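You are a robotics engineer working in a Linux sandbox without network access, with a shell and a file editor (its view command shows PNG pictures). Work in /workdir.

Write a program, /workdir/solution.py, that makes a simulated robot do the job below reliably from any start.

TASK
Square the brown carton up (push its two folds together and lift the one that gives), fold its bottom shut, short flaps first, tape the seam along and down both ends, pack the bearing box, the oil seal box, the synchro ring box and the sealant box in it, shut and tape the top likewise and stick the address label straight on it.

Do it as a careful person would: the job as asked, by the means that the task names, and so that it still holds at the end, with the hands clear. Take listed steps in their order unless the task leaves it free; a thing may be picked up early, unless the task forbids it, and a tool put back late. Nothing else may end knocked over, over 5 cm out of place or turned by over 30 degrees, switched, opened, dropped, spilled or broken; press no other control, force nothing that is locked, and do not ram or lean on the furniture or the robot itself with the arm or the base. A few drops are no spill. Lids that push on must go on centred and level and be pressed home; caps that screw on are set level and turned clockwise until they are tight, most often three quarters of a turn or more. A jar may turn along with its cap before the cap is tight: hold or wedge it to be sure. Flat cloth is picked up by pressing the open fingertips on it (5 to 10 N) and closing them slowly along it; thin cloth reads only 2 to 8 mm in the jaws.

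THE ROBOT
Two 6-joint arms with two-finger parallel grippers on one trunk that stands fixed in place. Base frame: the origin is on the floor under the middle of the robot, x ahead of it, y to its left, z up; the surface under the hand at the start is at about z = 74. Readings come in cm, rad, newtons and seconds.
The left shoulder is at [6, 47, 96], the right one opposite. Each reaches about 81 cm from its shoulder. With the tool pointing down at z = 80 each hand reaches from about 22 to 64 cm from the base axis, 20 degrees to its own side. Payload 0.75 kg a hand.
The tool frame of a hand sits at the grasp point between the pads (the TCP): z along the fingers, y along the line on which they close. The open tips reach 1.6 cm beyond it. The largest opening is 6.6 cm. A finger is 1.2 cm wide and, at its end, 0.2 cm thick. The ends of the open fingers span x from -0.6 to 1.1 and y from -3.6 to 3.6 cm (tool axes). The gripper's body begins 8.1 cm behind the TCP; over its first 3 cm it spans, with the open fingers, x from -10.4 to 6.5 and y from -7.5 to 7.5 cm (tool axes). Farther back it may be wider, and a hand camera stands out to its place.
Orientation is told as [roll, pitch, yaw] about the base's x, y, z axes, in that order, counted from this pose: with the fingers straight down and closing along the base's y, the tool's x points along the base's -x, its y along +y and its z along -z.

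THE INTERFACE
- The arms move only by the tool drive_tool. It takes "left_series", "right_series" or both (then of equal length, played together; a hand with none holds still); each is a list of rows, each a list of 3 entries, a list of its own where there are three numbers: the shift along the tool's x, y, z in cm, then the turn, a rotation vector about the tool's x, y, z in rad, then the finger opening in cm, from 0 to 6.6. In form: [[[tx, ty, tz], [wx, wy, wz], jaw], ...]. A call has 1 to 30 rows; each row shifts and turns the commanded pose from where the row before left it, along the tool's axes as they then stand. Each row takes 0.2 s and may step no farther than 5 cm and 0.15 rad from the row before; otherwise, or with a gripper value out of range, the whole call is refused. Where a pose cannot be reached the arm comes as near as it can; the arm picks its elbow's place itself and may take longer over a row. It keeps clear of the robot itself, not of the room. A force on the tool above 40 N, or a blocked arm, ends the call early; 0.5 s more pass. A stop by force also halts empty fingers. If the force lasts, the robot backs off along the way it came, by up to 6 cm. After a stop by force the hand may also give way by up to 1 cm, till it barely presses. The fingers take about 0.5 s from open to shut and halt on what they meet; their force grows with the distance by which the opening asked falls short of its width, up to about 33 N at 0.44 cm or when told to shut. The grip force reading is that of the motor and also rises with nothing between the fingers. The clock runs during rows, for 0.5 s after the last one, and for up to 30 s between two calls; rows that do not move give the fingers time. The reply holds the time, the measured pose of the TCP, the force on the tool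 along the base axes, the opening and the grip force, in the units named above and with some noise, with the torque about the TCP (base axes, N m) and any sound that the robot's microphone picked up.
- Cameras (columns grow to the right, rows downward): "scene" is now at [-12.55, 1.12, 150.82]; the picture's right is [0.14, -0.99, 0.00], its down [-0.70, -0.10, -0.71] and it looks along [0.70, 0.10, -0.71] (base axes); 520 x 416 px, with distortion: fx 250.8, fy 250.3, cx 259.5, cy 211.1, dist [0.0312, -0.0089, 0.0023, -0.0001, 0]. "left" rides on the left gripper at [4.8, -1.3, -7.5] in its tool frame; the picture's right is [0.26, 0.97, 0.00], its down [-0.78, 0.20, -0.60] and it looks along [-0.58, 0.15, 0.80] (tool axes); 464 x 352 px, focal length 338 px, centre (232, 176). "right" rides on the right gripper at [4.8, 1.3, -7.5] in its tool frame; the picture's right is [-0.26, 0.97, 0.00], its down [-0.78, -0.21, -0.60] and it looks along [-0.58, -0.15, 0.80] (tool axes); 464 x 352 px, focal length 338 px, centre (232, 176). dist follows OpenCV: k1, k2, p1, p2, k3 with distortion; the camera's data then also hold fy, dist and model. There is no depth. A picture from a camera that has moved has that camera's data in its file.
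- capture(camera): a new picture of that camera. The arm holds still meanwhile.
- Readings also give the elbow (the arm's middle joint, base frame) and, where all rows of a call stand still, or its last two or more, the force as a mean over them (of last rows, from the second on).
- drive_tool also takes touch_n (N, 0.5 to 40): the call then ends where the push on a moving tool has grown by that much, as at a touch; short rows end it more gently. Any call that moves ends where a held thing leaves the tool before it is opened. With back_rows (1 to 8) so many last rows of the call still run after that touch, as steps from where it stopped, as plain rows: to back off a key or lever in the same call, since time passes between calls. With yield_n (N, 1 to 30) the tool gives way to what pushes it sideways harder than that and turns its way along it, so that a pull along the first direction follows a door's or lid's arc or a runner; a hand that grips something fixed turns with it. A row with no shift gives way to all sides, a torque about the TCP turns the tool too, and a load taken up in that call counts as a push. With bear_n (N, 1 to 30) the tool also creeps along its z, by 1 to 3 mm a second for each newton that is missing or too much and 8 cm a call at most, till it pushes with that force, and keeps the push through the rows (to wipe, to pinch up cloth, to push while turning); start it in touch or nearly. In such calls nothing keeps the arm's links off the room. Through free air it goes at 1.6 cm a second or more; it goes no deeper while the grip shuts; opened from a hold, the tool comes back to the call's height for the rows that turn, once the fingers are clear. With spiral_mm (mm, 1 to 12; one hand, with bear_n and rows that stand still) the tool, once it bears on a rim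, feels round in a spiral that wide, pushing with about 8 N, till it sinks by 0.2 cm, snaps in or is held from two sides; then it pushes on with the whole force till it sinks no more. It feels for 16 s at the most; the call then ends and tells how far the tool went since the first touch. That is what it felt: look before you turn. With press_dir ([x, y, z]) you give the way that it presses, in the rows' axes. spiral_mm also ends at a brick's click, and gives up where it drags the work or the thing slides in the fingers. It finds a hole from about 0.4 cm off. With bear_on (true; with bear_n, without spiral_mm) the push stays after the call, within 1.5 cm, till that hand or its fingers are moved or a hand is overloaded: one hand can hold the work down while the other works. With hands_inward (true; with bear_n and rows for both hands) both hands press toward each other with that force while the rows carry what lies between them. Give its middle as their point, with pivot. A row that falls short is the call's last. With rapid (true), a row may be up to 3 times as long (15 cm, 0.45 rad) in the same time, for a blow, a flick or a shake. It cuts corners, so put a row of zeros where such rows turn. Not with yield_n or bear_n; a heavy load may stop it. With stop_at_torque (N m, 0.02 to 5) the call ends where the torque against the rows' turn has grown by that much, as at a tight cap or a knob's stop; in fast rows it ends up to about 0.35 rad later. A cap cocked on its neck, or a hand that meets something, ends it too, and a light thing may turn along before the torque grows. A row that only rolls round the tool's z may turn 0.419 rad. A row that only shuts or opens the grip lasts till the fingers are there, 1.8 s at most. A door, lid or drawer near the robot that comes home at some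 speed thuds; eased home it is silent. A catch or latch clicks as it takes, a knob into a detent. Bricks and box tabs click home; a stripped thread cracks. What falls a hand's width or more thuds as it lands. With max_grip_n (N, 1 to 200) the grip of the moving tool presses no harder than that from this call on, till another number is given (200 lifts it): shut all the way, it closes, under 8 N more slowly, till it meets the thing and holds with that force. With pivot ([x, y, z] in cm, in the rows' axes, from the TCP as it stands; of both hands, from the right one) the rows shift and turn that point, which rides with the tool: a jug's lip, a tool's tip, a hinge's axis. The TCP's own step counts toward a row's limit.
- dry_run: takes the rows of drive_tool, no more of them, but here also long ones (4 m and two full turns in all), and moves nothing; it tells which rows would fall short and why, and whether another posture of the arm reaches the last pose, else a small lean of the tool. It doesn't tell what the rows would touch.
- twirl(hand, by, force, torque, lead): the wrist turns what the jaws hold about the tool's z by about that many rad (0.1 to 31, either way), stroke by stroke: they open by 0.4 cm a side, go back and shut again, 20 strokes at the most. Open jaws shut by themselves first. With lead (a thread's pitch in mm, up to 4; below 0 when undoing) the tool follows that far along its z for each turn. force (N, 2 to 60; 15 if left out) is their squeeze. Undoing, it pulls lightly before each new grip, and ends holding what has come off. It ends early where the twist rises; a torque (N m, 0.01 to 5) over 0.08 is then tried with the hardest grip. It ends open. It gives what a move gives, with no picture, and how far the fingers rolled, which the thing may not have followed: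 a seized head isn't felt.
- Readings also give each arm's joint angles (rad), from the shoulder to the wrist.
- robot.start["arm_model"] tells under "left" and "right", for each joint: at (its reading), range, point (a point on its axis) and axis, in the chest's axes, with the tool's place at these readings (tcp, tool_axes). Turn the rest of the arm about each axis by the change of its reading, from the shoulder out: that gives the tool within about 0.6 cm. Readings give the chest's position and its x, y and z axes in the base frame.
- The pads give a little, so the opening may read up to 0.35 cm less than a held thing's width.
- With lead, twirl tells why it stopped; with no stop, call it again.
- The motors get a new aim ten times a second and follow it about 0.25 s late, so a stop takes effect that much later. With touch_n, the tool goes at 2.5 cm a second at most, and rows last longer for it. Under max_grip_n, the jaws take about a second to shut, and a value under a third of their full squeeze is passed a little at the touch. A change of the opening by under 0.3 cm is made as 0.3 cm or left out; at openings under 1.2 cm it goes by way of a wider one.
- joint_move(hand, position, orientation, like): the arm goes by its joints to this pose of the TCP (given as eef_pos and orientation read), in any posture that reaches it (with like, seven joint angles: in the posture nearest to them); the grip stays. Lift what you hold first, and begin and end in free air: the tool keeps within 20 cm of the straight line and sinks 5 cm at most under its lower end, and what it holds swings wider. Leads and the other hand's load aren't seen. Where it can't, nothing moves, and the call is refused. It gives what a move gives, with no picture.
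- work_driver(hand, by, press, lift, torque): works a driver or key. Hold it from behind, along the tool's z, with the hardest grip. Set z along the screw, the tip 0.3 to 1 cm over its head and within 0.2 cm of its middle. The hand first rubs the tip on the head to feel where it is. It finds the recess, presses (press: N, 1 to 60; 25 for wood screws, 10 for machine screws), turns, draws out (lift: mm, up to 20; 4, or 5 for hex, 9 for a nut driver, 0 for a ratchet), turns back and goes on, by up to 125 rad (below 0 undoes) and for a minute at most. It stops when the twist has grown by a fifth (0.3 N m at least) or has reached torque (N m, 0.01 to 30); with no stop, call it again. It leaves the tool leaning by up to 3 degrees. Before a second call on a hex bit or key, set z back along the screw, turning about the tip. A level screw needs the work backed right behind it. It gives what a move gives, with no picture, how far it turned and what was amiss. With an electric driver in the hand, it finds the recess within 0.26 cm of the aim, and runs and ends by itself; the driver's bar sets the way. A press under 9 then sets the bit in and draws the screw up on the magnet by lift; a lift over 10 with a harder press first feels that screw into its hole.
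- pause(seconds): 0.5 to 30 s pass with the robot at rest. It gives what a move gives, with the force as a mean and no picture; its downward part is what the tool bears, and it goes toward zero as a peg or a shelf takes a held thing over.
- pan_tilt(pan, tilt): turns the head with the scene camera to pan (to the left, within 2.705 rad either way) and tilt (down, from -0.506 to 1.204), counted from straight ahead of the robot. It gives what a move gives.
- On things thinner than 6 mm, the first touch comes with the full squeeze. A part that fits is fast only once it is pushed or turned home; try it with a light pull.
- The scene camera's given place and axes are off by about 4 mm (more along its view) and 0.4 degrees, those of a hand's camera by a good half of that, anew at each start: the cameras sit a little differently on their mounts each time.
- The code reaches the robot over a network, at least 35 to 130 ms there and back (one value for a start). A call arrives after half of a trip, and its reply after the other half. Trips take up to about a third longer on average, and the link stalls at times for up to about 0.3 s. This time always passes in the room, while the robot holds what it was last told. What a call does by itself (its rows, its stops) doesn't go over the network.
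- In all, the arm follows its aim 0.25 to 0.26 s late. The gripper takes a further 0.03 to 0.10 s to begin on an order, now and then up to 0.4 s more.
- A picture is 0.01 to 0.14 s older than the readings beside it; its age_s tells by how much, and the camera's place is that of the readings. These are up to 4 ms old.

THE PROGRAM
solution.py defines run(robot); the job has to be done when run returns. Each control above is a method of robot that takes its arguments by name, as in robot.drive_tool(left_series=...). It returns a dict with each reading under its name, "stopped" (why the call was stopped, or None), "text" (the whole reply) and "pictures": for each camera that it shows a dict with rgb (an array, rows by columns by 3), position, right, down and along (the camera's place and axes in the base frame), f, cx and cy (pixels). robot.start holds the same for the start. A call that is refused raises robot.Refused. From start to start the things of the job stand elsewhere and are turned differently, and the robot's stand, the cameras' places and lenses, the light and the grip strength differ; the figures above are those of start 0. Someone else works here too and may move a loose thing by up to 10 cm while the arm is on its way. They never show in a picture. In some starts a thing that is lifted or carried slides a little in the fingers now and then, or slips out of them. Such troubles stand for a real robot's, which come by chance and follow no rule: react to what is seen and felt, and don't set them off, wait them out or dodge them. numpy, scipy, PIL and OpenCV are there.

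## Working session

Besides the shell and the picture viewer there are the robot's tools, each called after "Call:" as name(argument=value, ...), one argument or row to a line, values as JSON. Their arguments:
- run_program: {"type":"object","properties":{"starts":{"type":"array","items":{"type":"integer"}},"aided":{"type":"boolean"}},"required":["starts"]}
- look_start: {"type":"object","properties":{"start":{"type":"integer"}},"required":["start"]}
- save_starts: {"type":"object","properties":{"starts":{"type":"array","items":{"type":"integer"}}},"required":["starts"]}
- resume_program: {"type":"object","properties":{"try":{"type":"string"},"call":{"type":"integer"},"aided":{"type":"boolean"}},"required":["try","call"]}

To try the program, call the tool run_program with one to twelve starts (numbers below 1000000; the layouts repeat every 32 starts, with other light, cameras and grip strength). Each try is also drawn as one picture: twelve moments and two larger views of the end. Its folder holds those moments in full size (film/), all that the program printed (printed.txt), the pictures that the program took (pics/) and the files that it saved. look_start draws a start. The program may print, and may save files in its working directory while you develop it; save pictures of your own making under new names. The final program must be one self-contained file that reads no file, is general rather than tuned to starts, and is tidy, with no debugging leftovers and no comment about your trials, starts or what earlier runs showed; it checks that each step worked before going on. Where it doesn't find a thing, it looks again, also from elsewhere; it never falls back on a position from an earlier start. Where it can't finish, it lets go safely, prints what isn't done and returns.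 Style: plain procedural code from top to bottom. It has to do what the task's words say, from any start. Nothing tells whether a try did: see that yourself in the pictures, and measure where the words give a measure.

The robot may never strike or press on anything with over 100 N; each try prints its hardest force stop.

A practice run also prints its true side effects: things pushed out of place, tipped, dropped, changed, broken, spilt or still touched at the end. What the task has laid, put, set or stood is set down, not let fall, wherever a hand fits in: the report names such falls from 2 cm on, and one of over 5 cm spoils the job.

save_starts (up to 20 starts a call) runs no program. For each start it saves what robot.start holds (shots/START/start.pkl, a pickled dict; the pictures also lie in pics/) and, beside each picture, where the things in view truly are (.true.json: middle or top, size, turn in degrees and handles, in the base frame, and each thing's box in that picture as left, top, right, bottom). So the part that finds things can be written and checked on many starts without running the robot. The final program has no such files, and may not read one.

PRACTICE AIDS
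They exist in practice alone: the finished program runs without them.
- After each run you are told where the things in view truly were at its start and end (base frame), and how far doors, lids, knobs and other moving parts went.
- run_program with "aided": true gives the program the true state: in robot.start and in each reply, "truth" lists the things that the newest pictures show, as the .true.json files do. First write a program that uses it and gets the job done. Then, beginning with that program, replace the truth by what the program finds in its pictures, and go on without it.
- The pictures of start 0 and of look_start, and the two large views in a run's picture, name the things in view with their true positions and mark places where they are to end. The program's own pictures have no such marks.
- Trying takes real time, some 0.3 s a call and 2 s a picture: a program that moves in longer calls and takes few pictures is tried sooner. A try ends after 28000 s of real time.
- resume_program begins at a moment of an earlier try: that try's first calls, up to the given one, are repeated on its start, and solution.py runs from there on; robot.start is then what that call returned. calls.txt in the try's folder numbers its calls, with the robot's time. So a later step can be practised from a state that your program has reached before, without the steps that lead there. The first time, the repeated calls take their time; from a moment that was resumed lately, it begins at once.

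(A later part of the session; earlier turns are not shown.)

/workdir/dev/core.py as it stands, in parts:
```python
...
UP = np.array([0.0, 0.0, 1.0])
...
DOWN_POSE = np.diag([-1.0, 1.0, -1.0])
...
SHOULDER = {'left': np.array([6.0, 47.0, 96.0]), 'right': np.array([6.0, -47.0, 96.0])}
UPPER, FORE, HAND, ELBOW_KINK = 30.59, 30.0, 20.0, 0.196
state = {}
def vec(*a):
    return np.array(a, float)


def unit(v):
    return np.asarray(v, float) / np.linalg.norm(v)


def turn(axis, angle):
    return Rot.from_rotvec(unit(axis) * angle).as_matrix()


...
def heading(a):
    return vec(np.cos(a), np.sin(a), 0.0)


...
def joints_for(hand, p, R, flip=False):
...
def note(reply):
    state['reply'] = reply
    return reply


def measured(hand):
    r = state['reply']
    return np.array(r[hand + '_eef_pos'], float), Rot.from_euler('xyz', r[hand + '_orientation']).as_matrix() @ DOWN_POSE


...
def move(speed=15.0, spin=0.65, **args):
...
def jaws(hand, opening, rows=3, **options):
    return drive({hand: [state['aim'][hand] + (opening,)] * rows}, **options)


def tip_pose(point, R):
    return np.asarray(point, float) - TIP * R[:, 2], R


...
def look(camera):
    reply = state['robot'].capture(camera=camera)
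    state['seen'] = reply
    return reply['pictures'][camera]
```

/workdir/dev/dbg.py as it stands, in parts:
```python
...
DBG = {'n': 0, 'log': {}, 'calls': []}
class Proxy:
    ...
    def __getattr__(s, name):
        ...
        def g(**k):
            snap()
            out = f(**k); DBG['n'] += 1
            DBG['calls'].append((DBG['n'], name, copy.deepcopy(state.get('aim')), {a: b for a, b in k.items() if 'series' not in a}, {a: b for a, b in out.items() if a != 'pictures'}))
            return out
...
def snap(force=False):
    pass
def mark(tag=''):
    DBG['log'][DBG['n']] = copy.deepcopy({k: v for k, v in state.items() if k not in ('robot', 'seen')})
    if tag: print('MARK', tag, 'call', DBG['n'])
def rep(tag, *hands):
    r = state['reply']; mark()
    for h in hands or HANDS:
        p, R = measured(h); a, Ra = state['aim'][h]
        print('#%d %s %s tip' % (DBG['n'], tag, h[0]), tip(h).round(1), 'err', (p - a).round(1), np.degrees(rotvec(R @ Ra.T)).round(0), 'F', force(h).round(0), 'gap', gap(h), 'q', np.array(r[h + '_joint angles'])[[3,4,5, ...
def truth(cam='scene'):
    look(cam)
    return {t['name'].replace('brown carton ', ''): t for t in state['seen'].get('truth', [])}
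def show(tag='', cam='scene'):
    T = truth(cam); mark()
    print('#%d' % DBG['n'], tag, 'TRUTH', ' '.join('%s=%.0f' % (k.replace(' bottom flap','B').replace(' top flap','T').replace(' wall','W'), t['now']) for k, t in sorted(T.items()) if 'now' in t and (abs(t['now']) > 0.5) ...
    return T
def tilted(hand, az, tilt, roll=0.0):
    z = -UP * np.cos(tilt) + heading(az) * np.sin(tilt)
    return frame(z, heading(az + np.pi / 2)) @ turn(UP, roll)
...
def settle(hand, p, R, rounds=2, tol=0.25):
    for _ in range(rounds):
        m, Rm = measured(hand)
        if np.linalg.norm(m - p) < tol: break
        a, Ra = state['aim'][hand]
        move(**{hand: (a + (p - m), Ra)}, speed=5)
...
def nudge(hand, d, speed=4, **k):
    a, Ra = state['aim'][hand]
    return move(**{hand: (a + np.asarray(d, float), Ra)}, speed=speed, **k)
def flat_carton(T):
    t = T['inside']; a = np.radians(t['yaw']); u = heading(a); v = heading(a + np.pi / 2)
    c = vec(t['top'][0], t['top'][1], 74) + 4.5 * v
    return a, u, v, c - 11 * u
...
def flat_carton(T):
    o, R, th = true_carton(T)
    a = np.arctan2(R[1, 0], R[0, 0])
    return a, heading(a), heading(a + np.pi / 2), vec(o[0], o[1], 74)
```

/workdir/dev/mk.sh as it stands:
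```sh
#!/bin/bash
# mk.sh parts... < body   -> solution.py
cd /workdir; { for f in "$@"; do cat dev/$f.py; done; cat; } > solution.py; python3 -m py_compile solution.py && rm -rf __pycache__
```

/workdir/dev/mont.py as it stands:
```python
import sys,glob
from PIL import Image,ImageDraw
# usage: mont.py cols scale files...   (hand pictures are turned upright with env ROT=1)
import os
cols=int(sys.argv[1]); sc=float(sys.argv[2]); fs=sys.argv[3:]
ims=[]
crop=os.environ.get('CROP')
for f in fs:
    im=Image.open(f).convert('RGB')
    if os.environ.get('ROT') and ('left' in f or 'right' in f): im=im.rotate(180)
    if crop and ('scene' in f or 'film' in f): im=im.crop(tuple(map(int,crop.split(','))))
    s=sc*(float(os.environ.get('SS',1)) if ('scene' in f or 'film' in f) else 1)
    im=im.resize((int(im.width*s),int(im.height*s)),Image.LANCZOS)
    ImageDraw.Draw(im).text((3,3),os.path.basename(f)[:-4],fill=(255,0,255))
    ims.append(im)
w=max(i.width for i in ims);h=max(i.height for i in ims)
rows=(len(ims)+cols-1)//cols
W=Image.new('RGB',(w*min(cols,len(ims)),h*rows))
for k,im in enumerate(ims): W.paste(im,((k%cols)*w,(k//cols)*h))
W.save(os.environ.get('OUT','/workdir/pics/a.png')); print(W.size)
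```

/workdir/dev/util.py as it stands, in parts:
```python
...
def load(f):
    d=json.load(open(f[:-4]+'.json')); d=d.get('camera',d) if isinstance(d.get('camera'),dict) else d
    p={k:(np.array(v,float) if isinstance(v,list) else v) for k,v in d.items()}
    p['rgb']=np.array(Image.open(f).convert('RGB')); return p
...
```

View /workdir/pics/a.png

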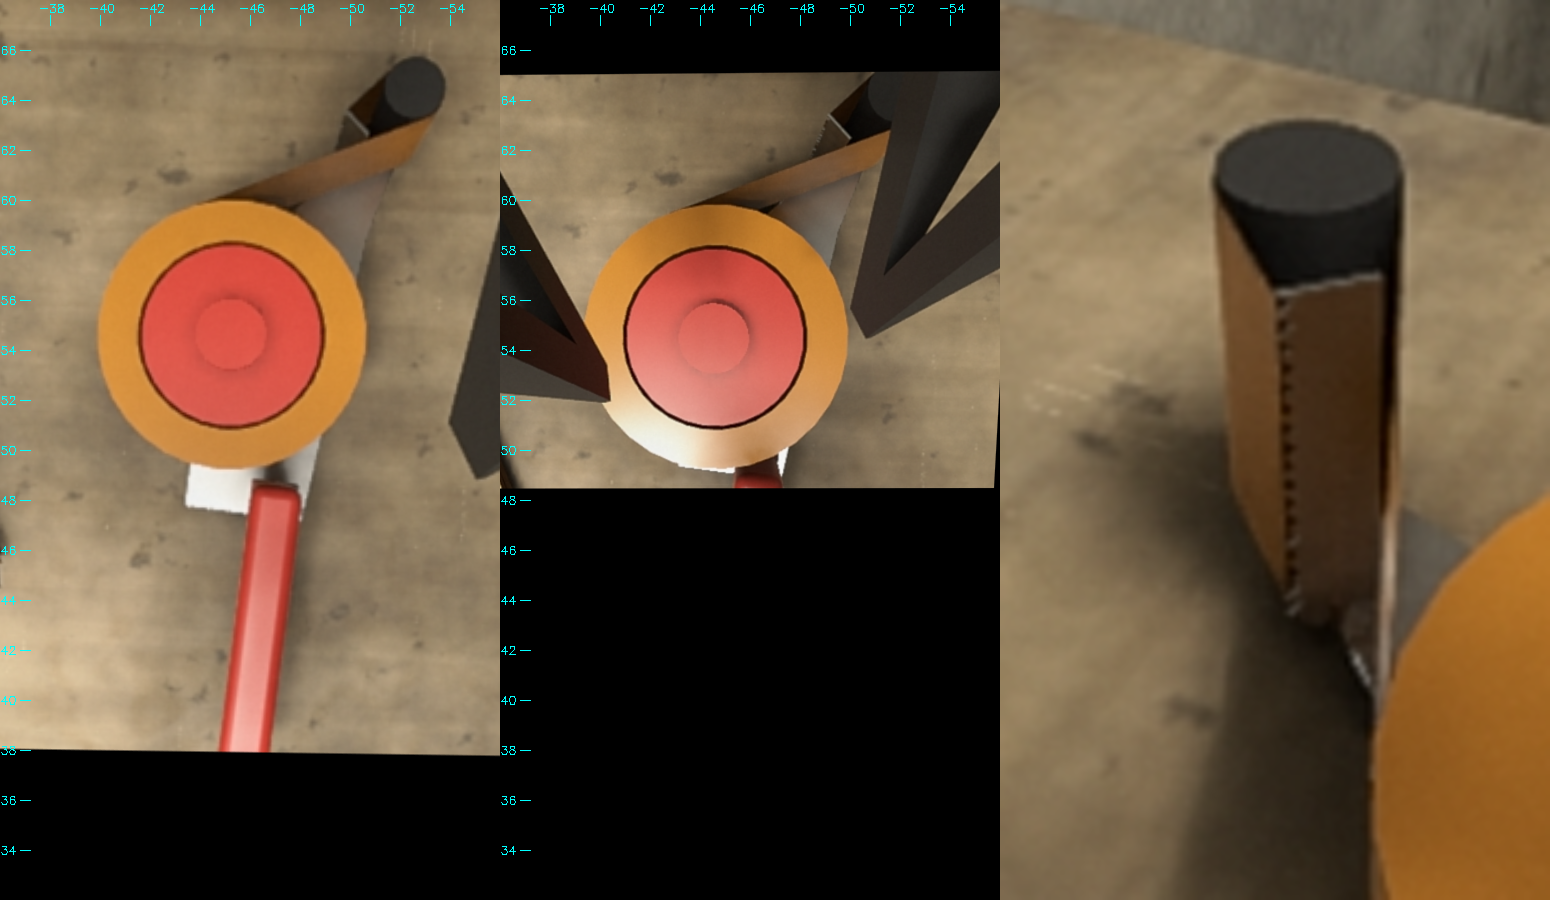

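```bash
cd /workdir
cat >> dev/dbg.py <<'EOF'
def true_gun(T):
    t = T['red tape gun']; G = turn(UP, np.radians(t['yaw']))
    return vec(*t['centre']) + G @ vec(14.15, -5.05, 0), G
GRIP_AT = vec(-19.3, 3.3, -0.5); GRIP_R = tilted('right', 0, 0.5)
def gun_tool(p, G): return (p + G @ GRIP_AT, G @ GRIP_R)
def gun_R(t, psi):
    X = -np.cos(psi) * UP + np.sin(psi) * t; Y = -np.sin(psi) * UP - np.cos(psi) * t
    return np.stack([X, Y, np.cross(X, Y)], 1)
def roller():
    p, R = measured('right'); G = R @ GRIP_R.T
    return p - G @ GRIP_AT
def take_gun(T):
    p, G = true_gun(T); g = gun_tool(p, G)
    move(right=[(g[0] + 14 * UP, g[1], 5.0), (g[0] + 5 * UP, g[1])]); settle('right', g[0] + 5 * UP, g[1])
    nudge('right', -5.2 * UP); rep('at handle', 'right'); look('right')
    jaws('right', 0, 5); rep('grip', 'right')
    return p, G
EOF
dev/mk.sh core dbg <<'EOF'
def main(robot):
    robot.pan_tilt(pan=-0.3,tilt=0.9)
    move(right=(vec(35,-20,105),DOWN_POSE))
    T=show(); a,u,v,A=flat_carton(T)
    P=lambda s,w,z: A+s*u+w*v+z*UP
    p,G=take_gun(T)
    nudge('right',6*UP); rep('lift','right'); T=show(); print(T.get('red tape gun'), roller()); look('right')
    RL=tilted('left',a,0.7)
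    Gw=gun_R(-u,-0.35)
    move(left=tip_pose(P(2,0,6),RL),right=[gun_tool(p+vec(-8,5,22),G),gun_tool(P(33,0,10),Gw)]); rep('over'); T=show(); print(T.get('red tape gun'), roller())
    move(left=tip_pose(P(2,0,-0.5),RL),speed=4); rep('pin','left'); look('left'); look('right')
    for z in (5,3.5,2.5,1.8,1.2):
        move(right=gun_tool(P(33,0,z),Gw),speed=3); rep('z%.1f'%z,'right'); print(roller(), state['reply']['right_moment'])
    look('left'); show()
    for s in (30,26,22,18):
        move(right=gun_tool(P(s,0,1.2),Gw),speed=4); rep('s%d'%s,'right'); print(roller(), state['reply']['right_moment']); look('left'); show()
    print(state['reply']['text'])
    print([ (t['name']) for t in state['seen']['truth']])
EOF
```

```text
(no output)
```

Call:
run_program(
  starts=[15],
  aided=true,
)

```text
start 15: the program ran to its end; ended at 34 s after 36 calls; force stops 0; side effects: sp carton left is still touched; sp gun is still touched; picture: runs/022_start15/film.png
truly, at the start (base frame, cm): brown carton middle [42.5, -2.5, 74.2], turned -90.0 degrees; bearing box middle [33.5, 17.7, 76.0], turned -86.0 degrees; brown carton inside top [38.0, -2.5, 81.8], turned -90.0 degrees; oil seal box middle [33.8, 27.3, 75.9], turned -95.0 degrees; synchro ring box middle [47.5, 17.7, 76.4], turned -93.0 degrees; sealant box middle [47.0, 27.3, 76.3], turned 2.0 degrees; address label middle [63.4, 18.0, 81.5], turned -90.0 degrees; order board middle [42.0, 22.5, 74.4], turned -90.0 degrees; brown carton left bottom flap middle [34.0, 1.0, 74.8], turned to 0.0 degrees (shut 90.0, open 0.0); brown carton front bottom flap middle [33.6, -2.5, 74.2], turned to 0.0 degrees (shut 90.0, open 0.0); brown carton back bottom flap middle [33.6, -17.5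, 75.1], turned to 0.0 degrees (shut 90.0, open 0.0); brown carton left wall middle [42.5, 1.0, 74.8], turned to 2.0 degrees (shut 90.0, open 0.0); brown carton back wall middle [42.5, -17.5, 75.1], turned to 178.0 degrees (shut 90.0, open 0.0); brown carton left top flap middle [51.0, 1.0, 74.8], turned to 0.0 degrees (shut 90.0, open 0.0); label feeder middle [66.0, 18.0, 77.7], turned -90.0 degrees; brown carton front top flap middle [51.4, -2.5, 74.2], turned to 0.0 degrees (shut 90.0, open 0.0)
truly, at the end (base frame, cm): brown carton middle [42.8, -2.9, 74.2], turned -91.0 degrees; bearing box middle [33.5, 17.7, 76.0], turned -86.0 degrees; brown carton inside top [38.4, -2.8, 81.9], turned -91.0 degrees; oil seal box middle [33.8, 27.3, 75.9], turned -95.0 degrees; synchro ring box middle [47.5, 17.7, 76.4], turned -93.0 degrees; sealant box middle [47.0, 27.3, 76.3], turned 2.0 degrees; address label middle [63.4, 18.0, 81.5], turned -90.0 degrees; brown carton left wall middle [42.9, 0.6, 74.8], turned to 2.0 degrees (shut 90.0, open 0.0); red tape gun middle [41.6, -37.3, 94.9], turned -55.0 degrees; brown carton left top flap middle [51.4, 0.4, 74.8], turned to 0.0 degrees (shut 90.0, open 0.0); brown carton left bottom flap middle [34.4, 0.8, 74.8], turned to 0.0 degrees (shut 90.0, open 0.0); brown carton front top flap middle [51.7, -3.1, 74.2], turned to 0.1 degrees (shut 90.0, open 0.0); brown carton front bottom flap middle [34.0, -2.7, 74.2], turned to 0.0 degrees (shut 90.0, open 0.0); order board middle [42.0, 22.5, 74.4], turned -90.0 degrees; label feeder middle [66.0, 18.0, 77.7], turned -90.0 degrees; brown carton back wall middle [42.6, -17.9, 75.1], turned to 178.0 degrees (shut 90.0, open 0.0)
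truly, parts that move: brown carton left bottom flap turns from 90 (shut) to 0 (open) degrees: 0 at the start, 0 to 0 on the way, 0 at the end; brown carton front bottom flap turns from 90 (shut) to 0 (open) degrees: 0 at the start, 0 to 0 on the way, 0 at the end; brown carton back bottom flap turns from 90 (shut) to 0 (open) degrees: 0 at the start, 0 to 0 on the way, 0 at the end; brown carton left wall turns from 90 (shut) to 0 (open) degrees: 2 at the start, 2 to 2 on the way, 2 at the end; brown carton back wall turns from 90 (shut) to 0 (open) degrees: 178 at the start, 178 to 178 on the way, 178 at the end; brown carton left top flap turns from 90 (shut) to 0 (open) degrees: 0 at the start, 0 to 0 on the way, 0 at the end; brown carton front top flap turns from 90 (shut) to 0 (open) degrees: 0 at the start, 0 to 0.1 on the way, 0.1 at the end; brown carton back top flap turns from 90 (shut) to 0 (open) degrees: 0 at the start, 0 to 0 on the way, 0 at the end
 -32.9  95.7] err [ -3.9 -19.2   2.2] [-48.  12.  52.] F [ 6.  2. -3.] gap 2.2 q [ 2.5 -1.1  0.3  3. ] 
[ 44.99 -48.39  85.81] [0.28, 0.18, 0.06]
#29  TRUTH backW=178 leftW=2 [([38.4, -2.8, 81.9], -91.0, None), ([42.8, -2.9, 74.2], -91.0, 0), ([42.9, -37.7, 95.7], -54.0, 65)]
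OUT OF REACH ['right hand out of reach, approached as far as the arm can: row 2 (row 2: joint 6 at its end (1 is at the shoulder); short by 1.0 cm and 0.0 rad)']
#30 s22 r tip [ 39.8 -32.7  95.2] err [ -4.4 -22.9   1.8] [-48.  12.  53.] F [ 9.  3. -4.] gap 2.2 q [ 2.5 -1.1  0.3  3.1] 
[ 44.4  -48.11  85.35] [0.47, 0.2, 0.15]
#32  TRUTH backW=178 leftW=2 [([38.4, -2.8, 81.9], -91.0, None), ([42.8, -2.9, 74.2], -91.0, 0), ([42.3, -37.4, 95.3], -54.0, 64)]
OUT OF REACH ['right hand out of reach, approached as far as the arm can: row 2 (row 2: joint 6 at its end (1 is at the shoulder); short by 1.0 cm and 0.017 rad)']
#33 s18 r tip [ 39.1 -32.6  94.9] err [ -5.1 -26.8   1.5] [-47.  13.  53.] F [ 8.  2. -6.] gap 2.2 q [ 2.5 -1.1  0.3  3.1] 
[ 43.52 -48.05  84.98] [0.33, 0.13, 0.23]
#35  TRUTH backW=178 leftW=2 [([38.4, -2.8, 81.9], -91.0, None), ([42.8, -2.9, 74.2], -91.0, 0), ([41.6, -37.3, 94.9], -55.0, 64)]
clock: 34.2
left_eef_pos: [42.88, 7.16, 75.85]
left_orientation: [0.026, -0.715, -1.599]
left_contact_force: [-3.7, 3.3, 10.9]
left_moment: [0.02, -0.13, -0.13]
left_finger_gap: 6.55
left_grasp_force: 0.1
left_joint angles: [0.63, 0.778, 0.0, 1.627, 1.18, 0.604, -1.929]
left_elbow: [26.5, 32.13, 113.22]
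right_eef_pos: [37.9, -32.83, 95.95]
right_orientation: [0.843, 0.161, -1.491]
right_contact_force: [7.9, 2.5, -5.8]
right_moment: [0.33, 0.13, 0.23]
right_finger_gap: 2.2
right_grasp_force: 33.3
right_joint angles: [0.562, -0.333, 0.0, 2.517, -1.096, 0.286, 3.091]
right_elbow: [2.49, -49.19, 126.3]
right hand out of reach, approached as far as the arm can: row 2 (row 2: joint 6 at its end (1 is at the shoulder); short by 1.0 cm and 0.017 rad)
right joints allow a turn about the tool's z of: [0.0, -6.109]
chest position: [-0.01, 0.02, 96.01]
chest axes: [[1.0, 0.0, 0.0001], [0.0, 1.0, 0.0], [-0.0001, 0.0, 1.0]]
head pan, tilt: [-0.3, 0.899]
['brown carton', 'bearing box', 'brown carton inside', 'oil seal box', 'synchro ring box', 'sealant box', 'address label', 'brown carton left wall', 'red tape gun', 'brown carton left top flap', 'brown carton left bottom flap', 'brown carton front top flap', 'brown carton front bottom flap', 'order board', 'label feeder', 'brown carton back wall']
```

```bash
cd /workdir; head -12 runs/022_start15/printed.txt | cut -c1-220; ROT=1 CROP=130,60,400,265 SS=1.7 python3 dev/mont.py 3 0.9 $(ls runs/022_start15/pics/*right.png | tail -3) $(ls runs/022_start15/pics/*scene.png | sed -n '3,4p') $(ls runs/022_start15/pics/*left.png | tail -1)
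```

```text
#2  TRUTH backW=178 leftW=2 [([38.0, -2.5, 81.8], -90.0, None), ([42.5, -2.5, 74.2], -90.0, 0), ([45.0, -40.0, 76.9], 0.0, 0)]
#5 at handle r tip [ 40.3 -41.5  74.9] err [0.  0.4 0.3] [ 1. -0. -0.] F [-0. -1.  4.] gap 5.0 q [ 2.5 -2.7  0.2  2.9] 
#7 grip r tip [ 40.3 -41.4  74.8] err [-0.   0.5  0.2] [ 1. -0.  0.] F [-1. -1.  4.] gap 2.2 q [ 2.5 -2.7  0.2  2.9] 
#8 lift r tip [ 39.6 -41.8  79.8] err [-0.6  0.2 -0.8] [0. 1. 1.] F [ 6. -0. -6.] gap 2.2 q [ 2.5 -1.1  0.1  1.3] 
#9  TRUTH backW=178 leftW=2 [([38.0, -2.5, 81.8], -90.0, None), ([42.5, -2.5, 74.2], -90.0, 0), ([43.8, -40.9, 80.6], -1.0, 11)]
{'name': 'red tape gun', 'centre': [43.8, -40.9, 80.6], 'size': [30.7, 12.5, 5.8], 'yaw': -1.0, 'tilt': 11, 'foot_top_z': [74.8, 86.4], 'handles': [[34.6, -42.5, 82.4]]} [ 58.26 -44.83  81.25]
OUT OF REACH ['right hand out of reach, approached as far as the arm can: row 28 (row 28: joint 6 at its end (1 is at the shoulder); short by 0.7 cm and 0.122 rad)']
OUT OF REACH ['right hand out of reach, approached as far as the arm can: row 1 (row 1: joint 6 at its end (1 is at the shoulder); short by 0.9 cm and 0.122 rad)']
#12 over l tip [42.5  6.5 80.2] err [0.  0.  0.2] [ 0. -0. -0.] F [-5.  3.  3.] gap 6.59 q [ 1.7  1.   0.7 -1.7] 
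#12 over r tip [ 39.  -28.   99.8] err [-5.2 -7.3 -2.5] [-48.  10.  51.] F [-5. -4. -6.] gap 2.2 q [ 2.4 -1.   0.5  3.1] 
#13  TRUTH backW=178 leftW=2 [([38.0, -2.5, 81.8], -90.0, None), ([42.5, -2.5, 74.2], -90.0, 0), ([41.5, -32.8, 99.8], -54.0, 65)]
{'name': 'red tape gun', 'centre': [41.5, -32.8, 99.8], 'size': [30.7, 12.5, 5.8], 'yaw': -54.0, 'tilt': 65, 'foot_top_z': [86.2, 113.4], 'handles': [[35.6, -26.1, 103.1]]} [ 43.75 -43.57  90.06]
(1251, 632)
```

View /workdir/pics/a.png

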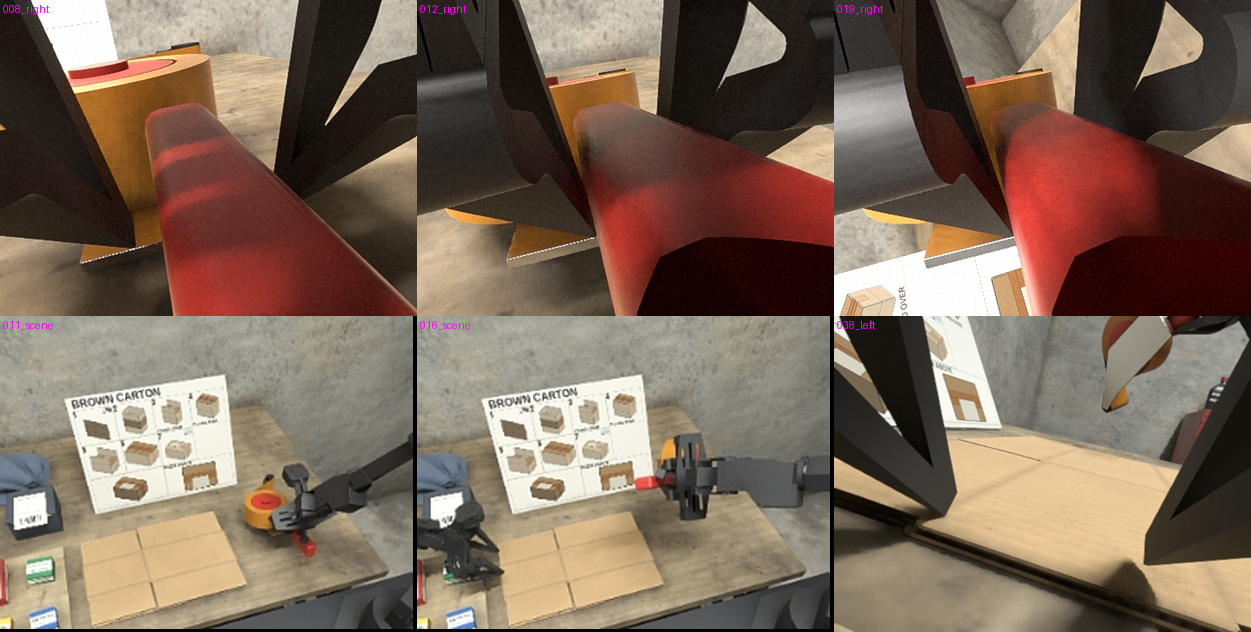

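```bash
cd /workdir
cat >> dev/core.py <<'EOF'

def pose_for(hand, q):
    lean = q[1] + ELBOW_KINK
    S = turn(UP, q[0])
    F = S @ turn([0, 1, 0], q[1] + q[2])
    R = F @ turn(UP, q[3]) @ turn([0, 1, 0], q[4]) @ turn(UP, q[5])
    return SHOULDER[hand] + UPPER * S @ vec(np.sin(lean), 0, np.cos(lean)) + FORE * F[:, 2] + HAND * R[:, 2], R


def joints(hand):
    q = np.array(state['reply'][hand + '_joint angles'])
    sign = -1 if hand == 'left' else 1
    return vec(sign * q[0], q[1], q[3], q[4], q[5], sign * q[6])


def swing(hand, p, R, flip=False):
    q = joints_for(hand, p, R, flip)
    sign = -1 if hand == 'left' else 1
    note(state['robot'].joint_move(hand=hand, position=np.asarray(p, float).tolist(),
                                   orientation=Rot.from_matrix(R @ DOWN_POSE).as_euler('xyz').tolist(),
                                   like=[sign * q[0], q[1], 0.0, q[2], q[3], q[4], sign * q[5]]))
    state['aim'][hand] = (np.asarray(p, float), R)
    return state['reply']['stopped']

EOF
dev/mk.sh core dbg </dev/null; cat > /tmp/t.py <<'EOF'
exec(open('/workdir/solution.py').read())
R=Rot.from_euler('xyz',[0.026,-0.715,-1.599]).as_matrix()@DOWN_POSE
q=joints_for('left',vec(42.88,7.16,75.85),R); print(q,'vs 0.63 .778 1.627 1.18 .604 -1.929'); print(pose_for('left',q)[0], np.abs(pose_for('left',q)[1]-R).max())
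GRIP_R=tilted('right',0,0.67)
for c in (vec(42,-8,0),vec(40,-25,0)):
  for az in (90,150,180,210):
    t=heading(np.radians(az))
    for top in (92,84.6):
      print('c',c[:2],'az',az,'top',top)
      for name,s,z,psi in (('start',-12.6,-5,30),('start',-12.6,-5,0),('corner',-11,1.2,-20),('end',11,1.2,-55),('down',12.6,-5,-55),('cut',12.6,-5,-20)):
        p,R=gun_tool(c+s*t+UP*(top+z),gun_R(t,np.radians(psi)))
        q=joints_for('right',p,R)
        if top==92: print('   ',name,psi,q.round(2),'flip',joints_for('right',p,R,True)[3:6].round(2),'wrist',(p-20*R[:,2]).round(0))
      break
EOF
python3 /tmp/t.py
```

```text
[-0.63  0.78  1.63 -1.18  0.6   1.93 45.7 ] vs 0.63 .778 1.627 1.18 .604 -1.929
[42.88  7.16 75.85] 4.440892098500626e-16
c [42. -8.] az 90 top 92
    start 30 [ 0.35 -0.35  2.38  0.19  0.11 -2.71 27.85] flip [-2.95 -0.11  0.43] wrist [ 27. -39. 113.]
    start 0 [ 0.84 -0.13  1.96 -0.9   0.84 -1.84 38.52] flip [ 2.24 -0.84  1.3 ] wrist [ 27. -24. 119.]
    corner -20 [ 1.04  0.18  1.39 -0.93  1.35 -2.15 50.03] flip [ 2.21 -1.35  0.99] wrist [ 27. -11. 124.]
    end -55 [ 1.3   1.14  0.2  -1.26  1.93 -2.76 79.06] flip [ 1.88 -1.93  0.38] wrist [ 27.  27. 114.]
    down -55 [ 1.3   1.22  0.2  -1.24  1.91 -2.68 79.4 ] flip [ 1.91 -1.91  0.47] wrist [ 27.  29. 108.]
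    cut -20 [ 1.23  1.04  0.2  -0.96  1.71 -2.32 66.61] flip [ 2.18 -1.71  0.82] wrist [ 27.  12. 118.]
c [42. -8.] az 150 top 92
    start 30 [ 0.18  0.85  0.67  0.97  1.32  2.43 58.91] flip [-2.18 -1.32 -0.71] wrist [ 62. -37. 113.]
    start 0 [ 0.4   0.35  1.33  0.71  0.81  2.17 51.15] flip [-2.43 -0.81 -0.97] wrist [ 48. -29. 119.]
    corner -20 [ 0.66  0.12  1.48  0.18  0.6   2.49 48.52] flip [-2.97 -0.6  -0.65] wrist [ 37. -23. 124.]
    end -55 [ 1.62  0.31  1.56 -1.31  1.08 -2.49 47.07] flip [ 1.83 -1.08  0.65] wrist [  4.  -4. 114.]
    down -55 [ 1.65  0.41  1.62 -1.39  1.07 -2.3  45.9 ] flip [ 1.75 -1.07  0.84] wrist [  3.  -3. 108.]
    cut -20 [ 1.28  0.09  1.73 -0.78  0.58 -2.57 43.54] flip [ 2.36 -0.58  0.57] wrist [ 17. -11. 118.]
c [42. -8.] az 180 top 92
    start 30 [ 0.34  1.14  0.2   1.02  1.73  2.38 73.36] flip [-2.12 -1.73 -0.76] wrist [ 73. -23. 113.]
    start 0 [ 0.43  1.    0.2   0.8   1.5   2.13 61.46] flip [-2.35 -1.5  -1.01] wrist [ 58. -23. 119.]
    corner -20 [ 0.55  0.35  1.15  0.73  0.99  1.74 53.85] flip [-2.41 -0.99 -1.4 ] wrist [ 45. -23. 124.]
    end -55 [ 1.53 -0.31  2.3  -1.58  0.5  -2.42 29.93] flip [ 1.56 -0.5   0.72] wrist [  7. -23. 114.]
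    down -55 [ 1.6  -0.18  2.43 -1.93  0.6  -1.97 26.64] flip [ 1.21 -0.6   1.17] wrist [  5. -23. 108.]
    cut -20 [ 0.99 -0.2   2.07  0.65  0.43  1.92 35.97] flip [-2.5  -0.43 -1.22] wrist [ 22. -23. 118.]
c [42. -8.] az 210 top 92
    start 30 [ 0.53  1.17  0.2   1.04  1.99  2.18 83.7 ] flip [-2.11 -1.99 -0.96] wrist [ 77.  -5. 113.]
    start 0 [ 0.53  1.05  0.2   0.93  1.77  1.84 70.35] flip [-2.22 -1.77 -1.3 ] wrist [ 63. -13. 119.]
    corner -20 [ 0.53  0.89  0.2   0.9   1.64  1.68 60.83] flip [-2.24 -1.64 -1.46] wrist [ 52. -20. 124.]
    end -55 [ 0.56 -0.63  2.53  1.36  0.9   0.36 23.89] flip [-1.78 -0.9  -2.78] wrist [ 19. -39. 114.]
    down -55 [ 0.57 -0.56  2.72  1.58  0.87  0.03 18.37] flip [-1.56 -0.87 -3.11] wrist [ 18. -39. 108.]
    cut -20 [ 0.54 -0.14  2.01  1.01  1.17  1.05 37.43] flip [-2.14 -1.17 -2.09] wrist [ 32. -31. 118.]
c [ 40. -25.] az 90 top 92
    start 30 [-0.46 -0.39  2.42  1.21  0.73  2.14 26.91] flip [-1.93 -0.73 -1.01] wrist [ 25. -56. 113.]
    start 0 [ 0.31 -0.51  2.3  -0.49  0.54 -2.51 30.13] flip [ 2.65 -0.54  0.63] wrist [ 25. -41. 119.]
    corner -20 [ 0.78 -0.31  1.95 -0.91  1.11 -2.26 38.7 ] flip [ 2.24 -1.11  0.88] wrist [ 25. -28. 124.]
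    end -55 [ 1.25  1.08  0.2  -1.28  1.91 -2.83 62.78] flip [ 1.86 -1.91  0.31] wrist [ 25.  10. 114.]
    down -55 [ 1.26  1.18  0.2  -1.25  1.88 -2.73 62.77] flip [ 1.9  -1.88  0.41] wrist [ 25.  12. 108.]
    cut -20 [ 1.15  0.38  1.32 -0.96  1.37 -1.99 51.27] flip [ 2.18 -1.37  1.15] wrist [ 25.  -5. 118.]
c [ 40. -25.] az 150 top 92
    start 30 [-0.13  0.71  0.93  1.01  1.52  2.16 56.52] flip [-2.14 -1.52 -0.98] wrist [ 60. -54. 113.]
    start 0 [ 0.02  0.16  1.6   0.9   1.02  1.76 46.17] flip [-2.24 -1.02 -1.38] wrist [ 46. -46. 119.]
    corner -20 [ 0.24 -0.19  1.84  0.67  0.73  1.84 41.21] flip [-2.47 -0.73 -1.3 ] wrist [ 35. -40. 124.]
    end -55 [ 1.72 -0.21  2.21 -1.35  1.14 -2.32 32.26] flip [ 1.79 -1.14  0.82] wrist [  2. -21. 114.]
    down -55 [ 1.77 -0.06  2.3  -1.43  1.14 -2.06 30.17] flip [ 1.71 -1.14  1.08] wrist [  1. -20. 108.]
    cut -20 [ 1.14 -0.46  2.29 -0.65  0.49 -2.77 30.34] flip [ 2.49 -0.49  0.37] wrist [ 15. -28. 118.]
c [ 40. -25.] az 180 top 92
    start 30 [ 0.1   1.12  0.2   1.05  1.93  2.28 67.79] flip [-2.09 -1.93 -0.86] wrist [ 71. -40. 113.]
    start 0 [ 0.14  0.53  1.04  0.9   1.46  1.65 55.25] flip [-2.25 -1.46 -1.49] wrist [ 56. -40. 119.]
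    corner -20 [ 0.18  0.07  1.55  0.91  1.18  1.37 47.18] flip [-2.23 -1.18 -1.77] wrist [ 43. -40. 124.]
    end -55 [ 1.73 -1.05  2.69 -1.11  0.77 -2.93 19.37] flip [ 2.03 -0.77  0.21] wrist [  5. -40. 114.]
    down -55 [ 1.95 -0.94  2.87 -1.39  0.88 -2.46 13.98] flip [ 1.75 -0.88  0.68] wrist [  3. -40. 108.]
    cut -20 [ 0.46 -0.68  2.42  0.9   0.89  1.46 26.72] flip [-2.24 -0.89 -1.68] wrist [ 20. -40. 118.]
c [ 40. -25.] az 210 top 92
    start 30 [ 0.34  1.15  0.2   1.04  2.16  2.1  74.87] flip [-2.11 -2.16 -1.04] wrist [ 75. -22. 113.]
    start 0 [ 0.29  1.    0.2   0.98  1.97  1.74 62.15] flip [-2.16 -1.97 -1.4 ] wrist [ 61. -30. 119.]
    corner -20 [ 0.23  0.34  1.17  0.95  1.63  1.17 53.6 ] flip [-2.19 -1.63 -1.97] wrist [ 50. -37. 124.]
    end -55 [-0.66 -0.69  2.56  1.    1.99 -0.04 22.99] flip [-2.15 -1.99  3.1 ] wrist [ 17. -56. 114.]
    down -55 [-0.77 -0.58  2.73  0.84  1.89 -0.34 18.11] flip [-2.3  -1.89  2.8 ] wrist [ 16. -56. 108.]
    cut -20 [-0.05 -0.35  2.2   0.89  1.65  0.73 32.52] flip [-2.26 -1.65 -2.42] wrist [ 30. -48. 118.]
```

```bash
cd /workdir; python3 - <<'EOF'
s=open('dev/core.py').read()
s=s.replace("return vec(sign * q[0], q[1], q[3], q[4], q[5], sign * q[6])","return vec(sign * q[0], q[1], q[3], sign * q[4], q[5], sign * q[6])")
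s=s.replace("like=[sign * q[0], q[1], 0.0, q[2], q[3], q[4], sign * q[5]]","like=[sign * q[0], q[1], 0.0, q[2], sign * q[3], q[4], sign * q[5]]")
open('dev/core.py','w').write(s)
s=open('dev/dbg.py').read()
s=s.replace("GRIP_AT = vec(-19.3, 3.3, -0.5); GRIP_R = tilted('right', 0, 0.5)\ndef gun_tool(p, G): return (p + G @ GRIP_AT, G @ GRIP_R)","""def gun_tool(p, G): return (p + G @ state['grip'][0], G @ state['grip'][1])
def gun_in_hand(T):
    t = T['red tape gun']; p, R = measured('right')
    return (R.T @ (vec(*t['centre']) - p)).round(1), (R.T @ (vec(*t['handles'][0]) - p)).round(1), t['tilt']""")
s=s.replace("""G = R @ GRIP_R.T
    return p - G @ GRIP_AT""","""G = R @ state['grip'][1].T
    return p - G @ state['grip'][0]""")
open('dev/dbg.py','w').write(s)
EOF
dev/mk.sh core dbg <<'EOF'
def main(robot):
    robot.pan_tilt(pan=-0.3,tilt=0.9)
    move(right=(vec(35,-20,105),DOWN_POSE))
    T=show(); a,u,v,A=flat_carton(T); state['geo']=(a,u,v,A)
    state['grip']=(vec(-18.5,3.3,-0.7),DOWN_POSE)
    p,G=take_gun(T); print(gun_in_hand(truth()))
    for k in range(4):
        nudge('right',4*UP,speed=6); rep('lift','right'); print(gun_in_hand(truth()), state['reply']['right_moment'])
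    look('right')
    robot.pause(seconds=5); print(gun_in_hand(truth())); mark()
EOF
```

```text
(no output)
```

Call:
run_program(
  starts=[15],
  aided=true,
)

```text
start 15: the program ran to its end; ended at 23 s after 20 calls; force stops 0; side effects: sp gun is still touched; picture: runs/023_start15/film.png
truly, at the start (base frame, cm): brown carton middle [42.5, -2.5, 74.2], turned -90.0 degrees; bearing box middle [33.5, 17.7, 76.0], turned -86.0 degrees; brown carton inside top [38.0, -2.5, 81.8], turned -90.0 degrees; oil seal box middle [33.8, 27.3, 75.9], turned -95.0 degrees; synchro ring box middle [47.5, 17.7, 76.4], turned -93.0 degrees; sealant box middle [47.0, 27.3, 76.3], turned 2.0 degrees; address label middle [63.4, 18.0, 81.5], turned -90.0 degrees; order board middle [42.0, 22.5, 74.4], turned -90.0 degrees; brown carton left bottom flap middle [34.0, 1.0, 74.8], turned to 0.0 degrees (shut 90.0, open 0.0); brown carton front bottom flap middle [33.6, -2.5, 74.2], turned to 0.0 degrees (shut 90.0, open 0.0); brown carton back bottom flap middle [33.6, -17.5, 75.1], turned to 0.0 degrees (shut 90.0, open 0.0); brown carton left wall middle [42.5, 1.0, 74.8], turned to 2.0 degrees (shut 90.0, open 0.0); brown carton back wall middle [42.5, -17.5, 75.1], turned to 178.0 degrees (shut 90.0, open 0.0); brown carton left top flap middle [51.0, 1.0, 74.8], turned to 0.0 degrees (shut 90.0, open 0.0); label feeder middle [66.0, 18.0, 77.7], turned -90.0 degrees; brown carton front top flap middle [51.4, -2.5, 74.2], turned to 0.0 degrees (shut 90.0, open 0.0)
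truly, at the end (base frame, cm): brown carton middle [42.5, -2.5, 74.2], turned -90.0 degrees; bearing box middle [33.5, 17.7, 76.0], turned -86.0 degrees; brown carton inside top [38.0, -2.5, 81.8], turned -90.0 degrees; oil seal box middle [33.8, 27.3, 75.9], turned -95.0 degrees; synchro ring box middle [47.5, 17.7, 76.4], turned -93.0 degrees; sealant box middle [47.0, 27.3, 76.3], turned 2.0 degrees; address label middle [63.4, 18.0, 81.5], turned -90.0 degrees; red tape gun middle [44.3, -40.0, 89.6], turned 1.0 degrees; order board middle [42.0, 22.5, 74.4], turned -90.0 degrees; brown carton right wall middle [42.5, -21.0, 74.4], turned to 2.0 degrees (shut 90.0, open 0.0); brown carton right top flap middle [51.0, -21.0, 74.4], turned to -0.0 degrees (shut 90.0, open 0.0); brown carton back wall middle [42.5, -17.5, 75.1], turned to 178.0 degrees (shut 90.0, open 0.0); brown carton back bottom flap middle [33.6, -17.5, 75.1], turned to 0.0 degrees (shut 90.0, open 0.0); brown carton back top flap middle [51.4, -17.5, 75.1], turned to 0.0 degrees (shut 90.0, open 0.0); brown carton left bottom flap middle [34.0, 1.0, 74.8], turned to 0.0 degrees (shut 90.0, open 0.0); brown carton left wall middle [42.5, 1.0, 74.8], turned to 2.0 degrees (shut 90.0, open 0.0)
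truly, parts that move: brown carton left bottom flap turns from 90 (shut) to 0 (open) degrees: 0 at the start, 0 to 0 on the way, 0 at the end; brown carton front bottom flap turns from 90 (shut) to 0 (open) degrees: 0 at the start, 0 to 0 on the way, 0 at the end; brown carton back bottom flap turns from 90 (shut) to 0 (open) degrees: 0 at the start, 0 to 0 on the way, 0 at the end; brown carton left wall turns from 90 (shut) to 0 (open) degrees: 2 at the start, 2 to 2 on the way, 2 at the end; brown carton back wall turns from 90 (shut) to 0 (open) degrees: 178 at the start, 178 to 178 on the way, 178 at the end; brown carton left top flap turns from 90 (shut) to 0 (open) degrees: 0 at the start, 0 to 0 on the way, 0 at the end; brown carton front top flap turns from 90 (shut) to 0 (open) degrees: 0 at the start, 0 to 0 on the way, 0 at the end; brown carton back top flap turns from 90 (shut) to 0 (open) degrees: 0 at the start, 0 to 0 on the way, 0 at the end
#2  TRUTH backW=178 leftW=2 [([38.0, -2.5, 81.8], -90.0, None), ([42.5, -2.5, 74.2], -90.0, 0), ([45.0, -40.0, 76.9], 0.0, 0)]
#5 at handle r tip [ 40.6 -41.6  74.6] err [0.2 0.4 0.4] [ 1. -0. -0.] F [ 2. -0.  4.] gap 5.0 q [2.1 0.  0.6 0.1] 
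#7 grip r tip [ 40.6 -41.5  74.5] err [0.2 0.4 0.4] [ 1. -0. -0.] F [ 2. -0.  6.] gap 2.16 q [2.1 0.  0.6 0.1] 
(array([-4.4,  1.7, -0.7]), array([ 5. , -0.1, -0.8]), 0)
#9 lift r tip [ 39.9 -41.6  77.3] err [-0.5  0.3 -0.9] [ 1.  1. -0.] F [  7.   2. -11.] gap 2.2 q [2.1 0.  0.7 0.1] 
(array([-4.4,  1.8, -0.1]), array([ 4.8, -0. , -1.4]), 8) [0.01, -0.11, -0.06]
#11 lift r tip [ 39.5 -41.7  81. ] err [-0.9  0.3 -1.2] [ 1.  2. -0.] F [ -0.   0. -11.] gap 2.2 q [2.1 0.  0.8 0.1] 
(array([-4.6,  1.8,  0.7]), array([ 4.3,  0. , -2.1]), 20) [-0.01, -0.02, -0.07]
#13 lift r tip [ 39.5 -41.7  84.9] err [-0.8  0.2 -1.2] [1. 2. 0.] F [  0.  -0. -11.] gap 2.16 q [2.1 0.  1.  0.1] 
(array([-4.5,  1.8,  0.9]), array([ 4.3, -0. , -2.2]), 21) [0.02, 0.04, -0.04]
#15 lift r tip [ 39.6 -41.8  88.8] err [-0.8  0.1 -1.3] [ 1.  2. -0.] F [  1.   0. -12.] gap 2.16 q [2.  0.  1.1 0.1] 
(array([-4.5,  1.8,  0.9]), array([ 4.3, -0. , -2.2]), 21) [0.02, 0.0, -0.03]
(array([-4.6,  1.8,  0.7]), array([ 4.2, -0. , -2.3]), 21)
```

```bash
cd /workdir; cat >> dev/dbg.py <<'EOF'
def true_grip(T):
    c, h, _ = gun_in_hand(T); Y = vec(0, 1, 0)
    X = unit((c - h) * vec(1, 0, 1)); G = np.stack([X, Y, np.cross(X, Y)], 1)
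    o = c + G @ vec(14.15, -5.05, 0)
    state['grip'] = (G.T @ -o, G.T); print('grip', state['grip'][0], 'tau', np.degrees(np.arcsin(X[2])).round())
def true_roller(T):
    t = T['red tape gun']; p, R = measured('right'); Gm = R @ state['grip'][1].T
    d = vec(*t['centre']) - vec(*t['handles'][0])
    G = Rot.align_vectors([d, Gm[:, 1]], [vec(9.3, 1.75, 0), vec(0, 1, 0)], weights=[1, 10])[0].as_matrix()
    return (vec(*t['centre']) + G @ vec(14.15, -5.05, 0)).round(1)
EOF
dev/mk.sh core dbg <<'EOF'
FROM=(23,20)
def main(robot):
    a,u,v,A=state['geo']; P=lambda s,w,z: A+s*u+w*v+z*UP
    true_grip(truth())
    t=heading(np.radians(200)); Gw=gun_R(t,-0.3); S=P(27,8,0)
    for s in (0,16): print(joints_for('right',*gun_tool(S+s*t+2.4*UP,Gw)))
    RL=tilted('left',a,0.7)
    move(left=tip_pose(P(9,0,6),RL),right=(vec(38,-38,104),None))
    move(right=gun_tool(S+10*UP,Gw)); rep('over','right'); T=truth(); print(gun_in_hand(T), roller(), true_roller(T))
    move(left=tip_pose(P(9,0,-0.5),RL),speed=4); rep('pin','left'); look('left')
    for z in (4,2.4,1.8,1.2):
        move(right=gun_tool(S+z*UP,Gw),speed=3); rep('z%.1f'%z,'right'); print(roller(), state['reply']['right_moment'])
    look('left'); T=truth(); print(gun_in_hand(T), true_roller(T))
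    for s in (3,6,10,14):
        move(right=gun_tool(S+s*t+1.2*UP,Gw),speed=4); rep('s%d'%s,'right'); look('left'); T=truth(); print(roller(), true_roller(T), state['reply']['right_moment'],gun_in_hand(T))
    print([l for l in state['reply']['text'].split('\n') if 'sound' in l])
    print([ (t['name']) for t in state['seen']['truth'] if 'carton' not in t['name']])
EOF
```

```text
(no output)
```

Call:
resume_program(
  try="023_start15",
  call=20,
  aided=true,
)

```text
start 15: the program crashed; ended at 23 s after 0 calls; force stops 0; side effects: sp gun is still touched; picture: runs/024_start15/film.png
truly, at the start (base frame, cm): brown carton middle [42.5, -2.5, 74.2], turned -90.0 degrees; bearing box middle [33.5, 17.7, 76.0], turned -86.0 degrees; brown carton inside top [38.0, -2.5, 81.8], turned -90.0 degrees; oil seal box middle [33.8, 27.3, 75.9], turned -95.0 degrees; synchro ring box middle [47.5, 17.7, 76.4], turned -93.0 degrees; sealant box middle [47.0, 27.3, 76.3], turned 2.0 degrees; address label middle [63.4, 18.0, 81.5], turned -90.0 degrees; order board middle [42.0, 22.5, 74.4], turned -90.0 degrees; brown carton left bottom flap middle [34.0, 1.0, 74.8], turned to 0.0 degrees (shut 90.0, open 0.0); brown carton front bottom flap middle [33.6, -2.5, 74.2], turned to 0.0 degrees (shut 90.0, open 0.0); brown carton back bottom flap middle [33.6, -17.5, 75.1], turned to 0.0 degrees (shut 90.0, open 0.0); brown carton left wall middle [42.5, 1.0, 74.8], turned to 2.0 degrees (shut 90.0, open 0.0); brown carton back wall middle [42.5, -17.5, 75.1], turned to 178.0 degrees (shut 90.0, open 0.0); brown carton left top flap middle [51.0, 1.0, 74.8], turned to 0.0 degrees (shut 90.0, open 0.0); label feeder middle [66.0, 18.0, 77.7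], turned -90.0 degrees; brown carton front top flap middle [51.4, -2.5, 74.2], turned to 0.0 degrees (shut 90.0, open 0.0)
truly, at the end (base frame, cm): brown carton middle [42.5, -2.5, 74.2], turned -90.0 degrees; bearing box middle [33.5, 17.7, 76.0], turned -86.0 degrees; brown carton inside top [38.0, -2.5, 81.8], turned -90.0 degrees; oil seal box middle [33.8, 27.3, 75.9], turned -95.0 degrees; synchro ring box middle [47.5, 17.7, 76.4], turned -93.0 degrees; sealant box middle [47.0, 27.3, 76.3], turned 2.0 degrees; address label middle [63.4, 18.0, 81.5], turned -90.0 degrees; red tape gun middle [44.3, -40.0, 89.6], turned 1.0 degrees; order board middle [42.0, 22.5, 74.4], turned -90.0 degrees; brown carton right wall middle [42.5, -21.0, 74.4], turned to 2.0 degrees (shut 90.0, open 0.0); brown carton right top flap middle [51.0, -21.0, 74.4], turned to -0.0 degrees (shut 90.0, open 0.0); brown carton back wall middle [42.5, -17.5, 75.1], turned to 178.0 degrees (shut 90.0, open 0.0); brown carton back bottom flap middle [33.6, -17.5, 75.1], turned to 0.0 degrees (shut 90.0, open 0.0); brown carton back top flap middle [51.4, -17.5, 75.1], turned to 0.0 degrees (shut 90.0, open 0.0); brown carton left bottom flap middle [34.0, 1.0, 74.8], turned to 0.0 degrees (shut 90.0, open 0.0); brown carton left wall middle [42.5, 1.0, 74.8], turned to 2.0 degrees (shut 90.0, open 0.0)
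truly, parts that move: brown carton left bottom flap turns from 90 (shut) to 0 (open) degrees: 0 at the start, 0 to 0 on the way, 0 at the end; brown carton front bottom flap turns from 90 (shut) to 0 (open) degrees: 0 at the start, 0 to 0 on the way, 0 at the end; brown carton back bottom flap turns from 90 (shut) to 0 (open) degrees: 0 at the start, 0 to 0 on the way, 0 at the end; brown carton left wall turns from 90 (shut) to 0 (open) degrees: 2 at the start, 2 to 2 on the way, 2 at the end; brown carton back wall turns from 90 (shut) to 0 (open) degrees: 178 at the start, 178 to 178 on the way, 178 at the end; brown carton left top flap turns from 90 (shut) to 0 (open) degrees: 0 at the start, 0 to 0 on the way, 0 at the end; brown carton front top flap turns from 90 (shut) to 0 (open) degrees: 0 at the start, 0 to 0 on the way, 0 at the end; brown carton back top flap turns from 90 (shut) to 0 (open) degrees: 0 at the start, 0 to 0 on the way, 0 at the end
Traceback (most recent call last):
  File "solution.py", line 227, in run
    dev_begin(robot, *FROM)
    ~~~~~~~~~^^^^^^^^^^^^^^
  File "solution.py", line 221, in dev_begin
    state.update(log[call]); DBG['n'] = call
                 ~~~^^^^^^
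KeyError: 20
```

```bash
cd /workdir; tail -3 runs/023_start15/calls.txt; python3 -c "
import pickle
d=pickle.load(open('runs/023_start15/log.pkl','rb')); print(sorted(d['log']), [(c[0],c[1]) for c in d['calls']][-3:])"
python3 - <<'EOF'
s=open('/workdir/dev/dbg.py').read()
s=s.replace("""            snap()
            out = f(**k); DBG['n'] += 1""","""            if name == 'capture': mark()
            out = f(**k); DBG['n'] += 1
            if name == 'capture': mark()""")
open('/workdir/dev/dbg.py','w').write(s)
EOF
```

```text
18 17.0 s capture
19 22.6 s pause
20 22.7 s capture
[2, 5, 7, 9, 11, 13, 15, 18] [(16, 'capture'), (17, 'capture'), (18, 'capture')]
```

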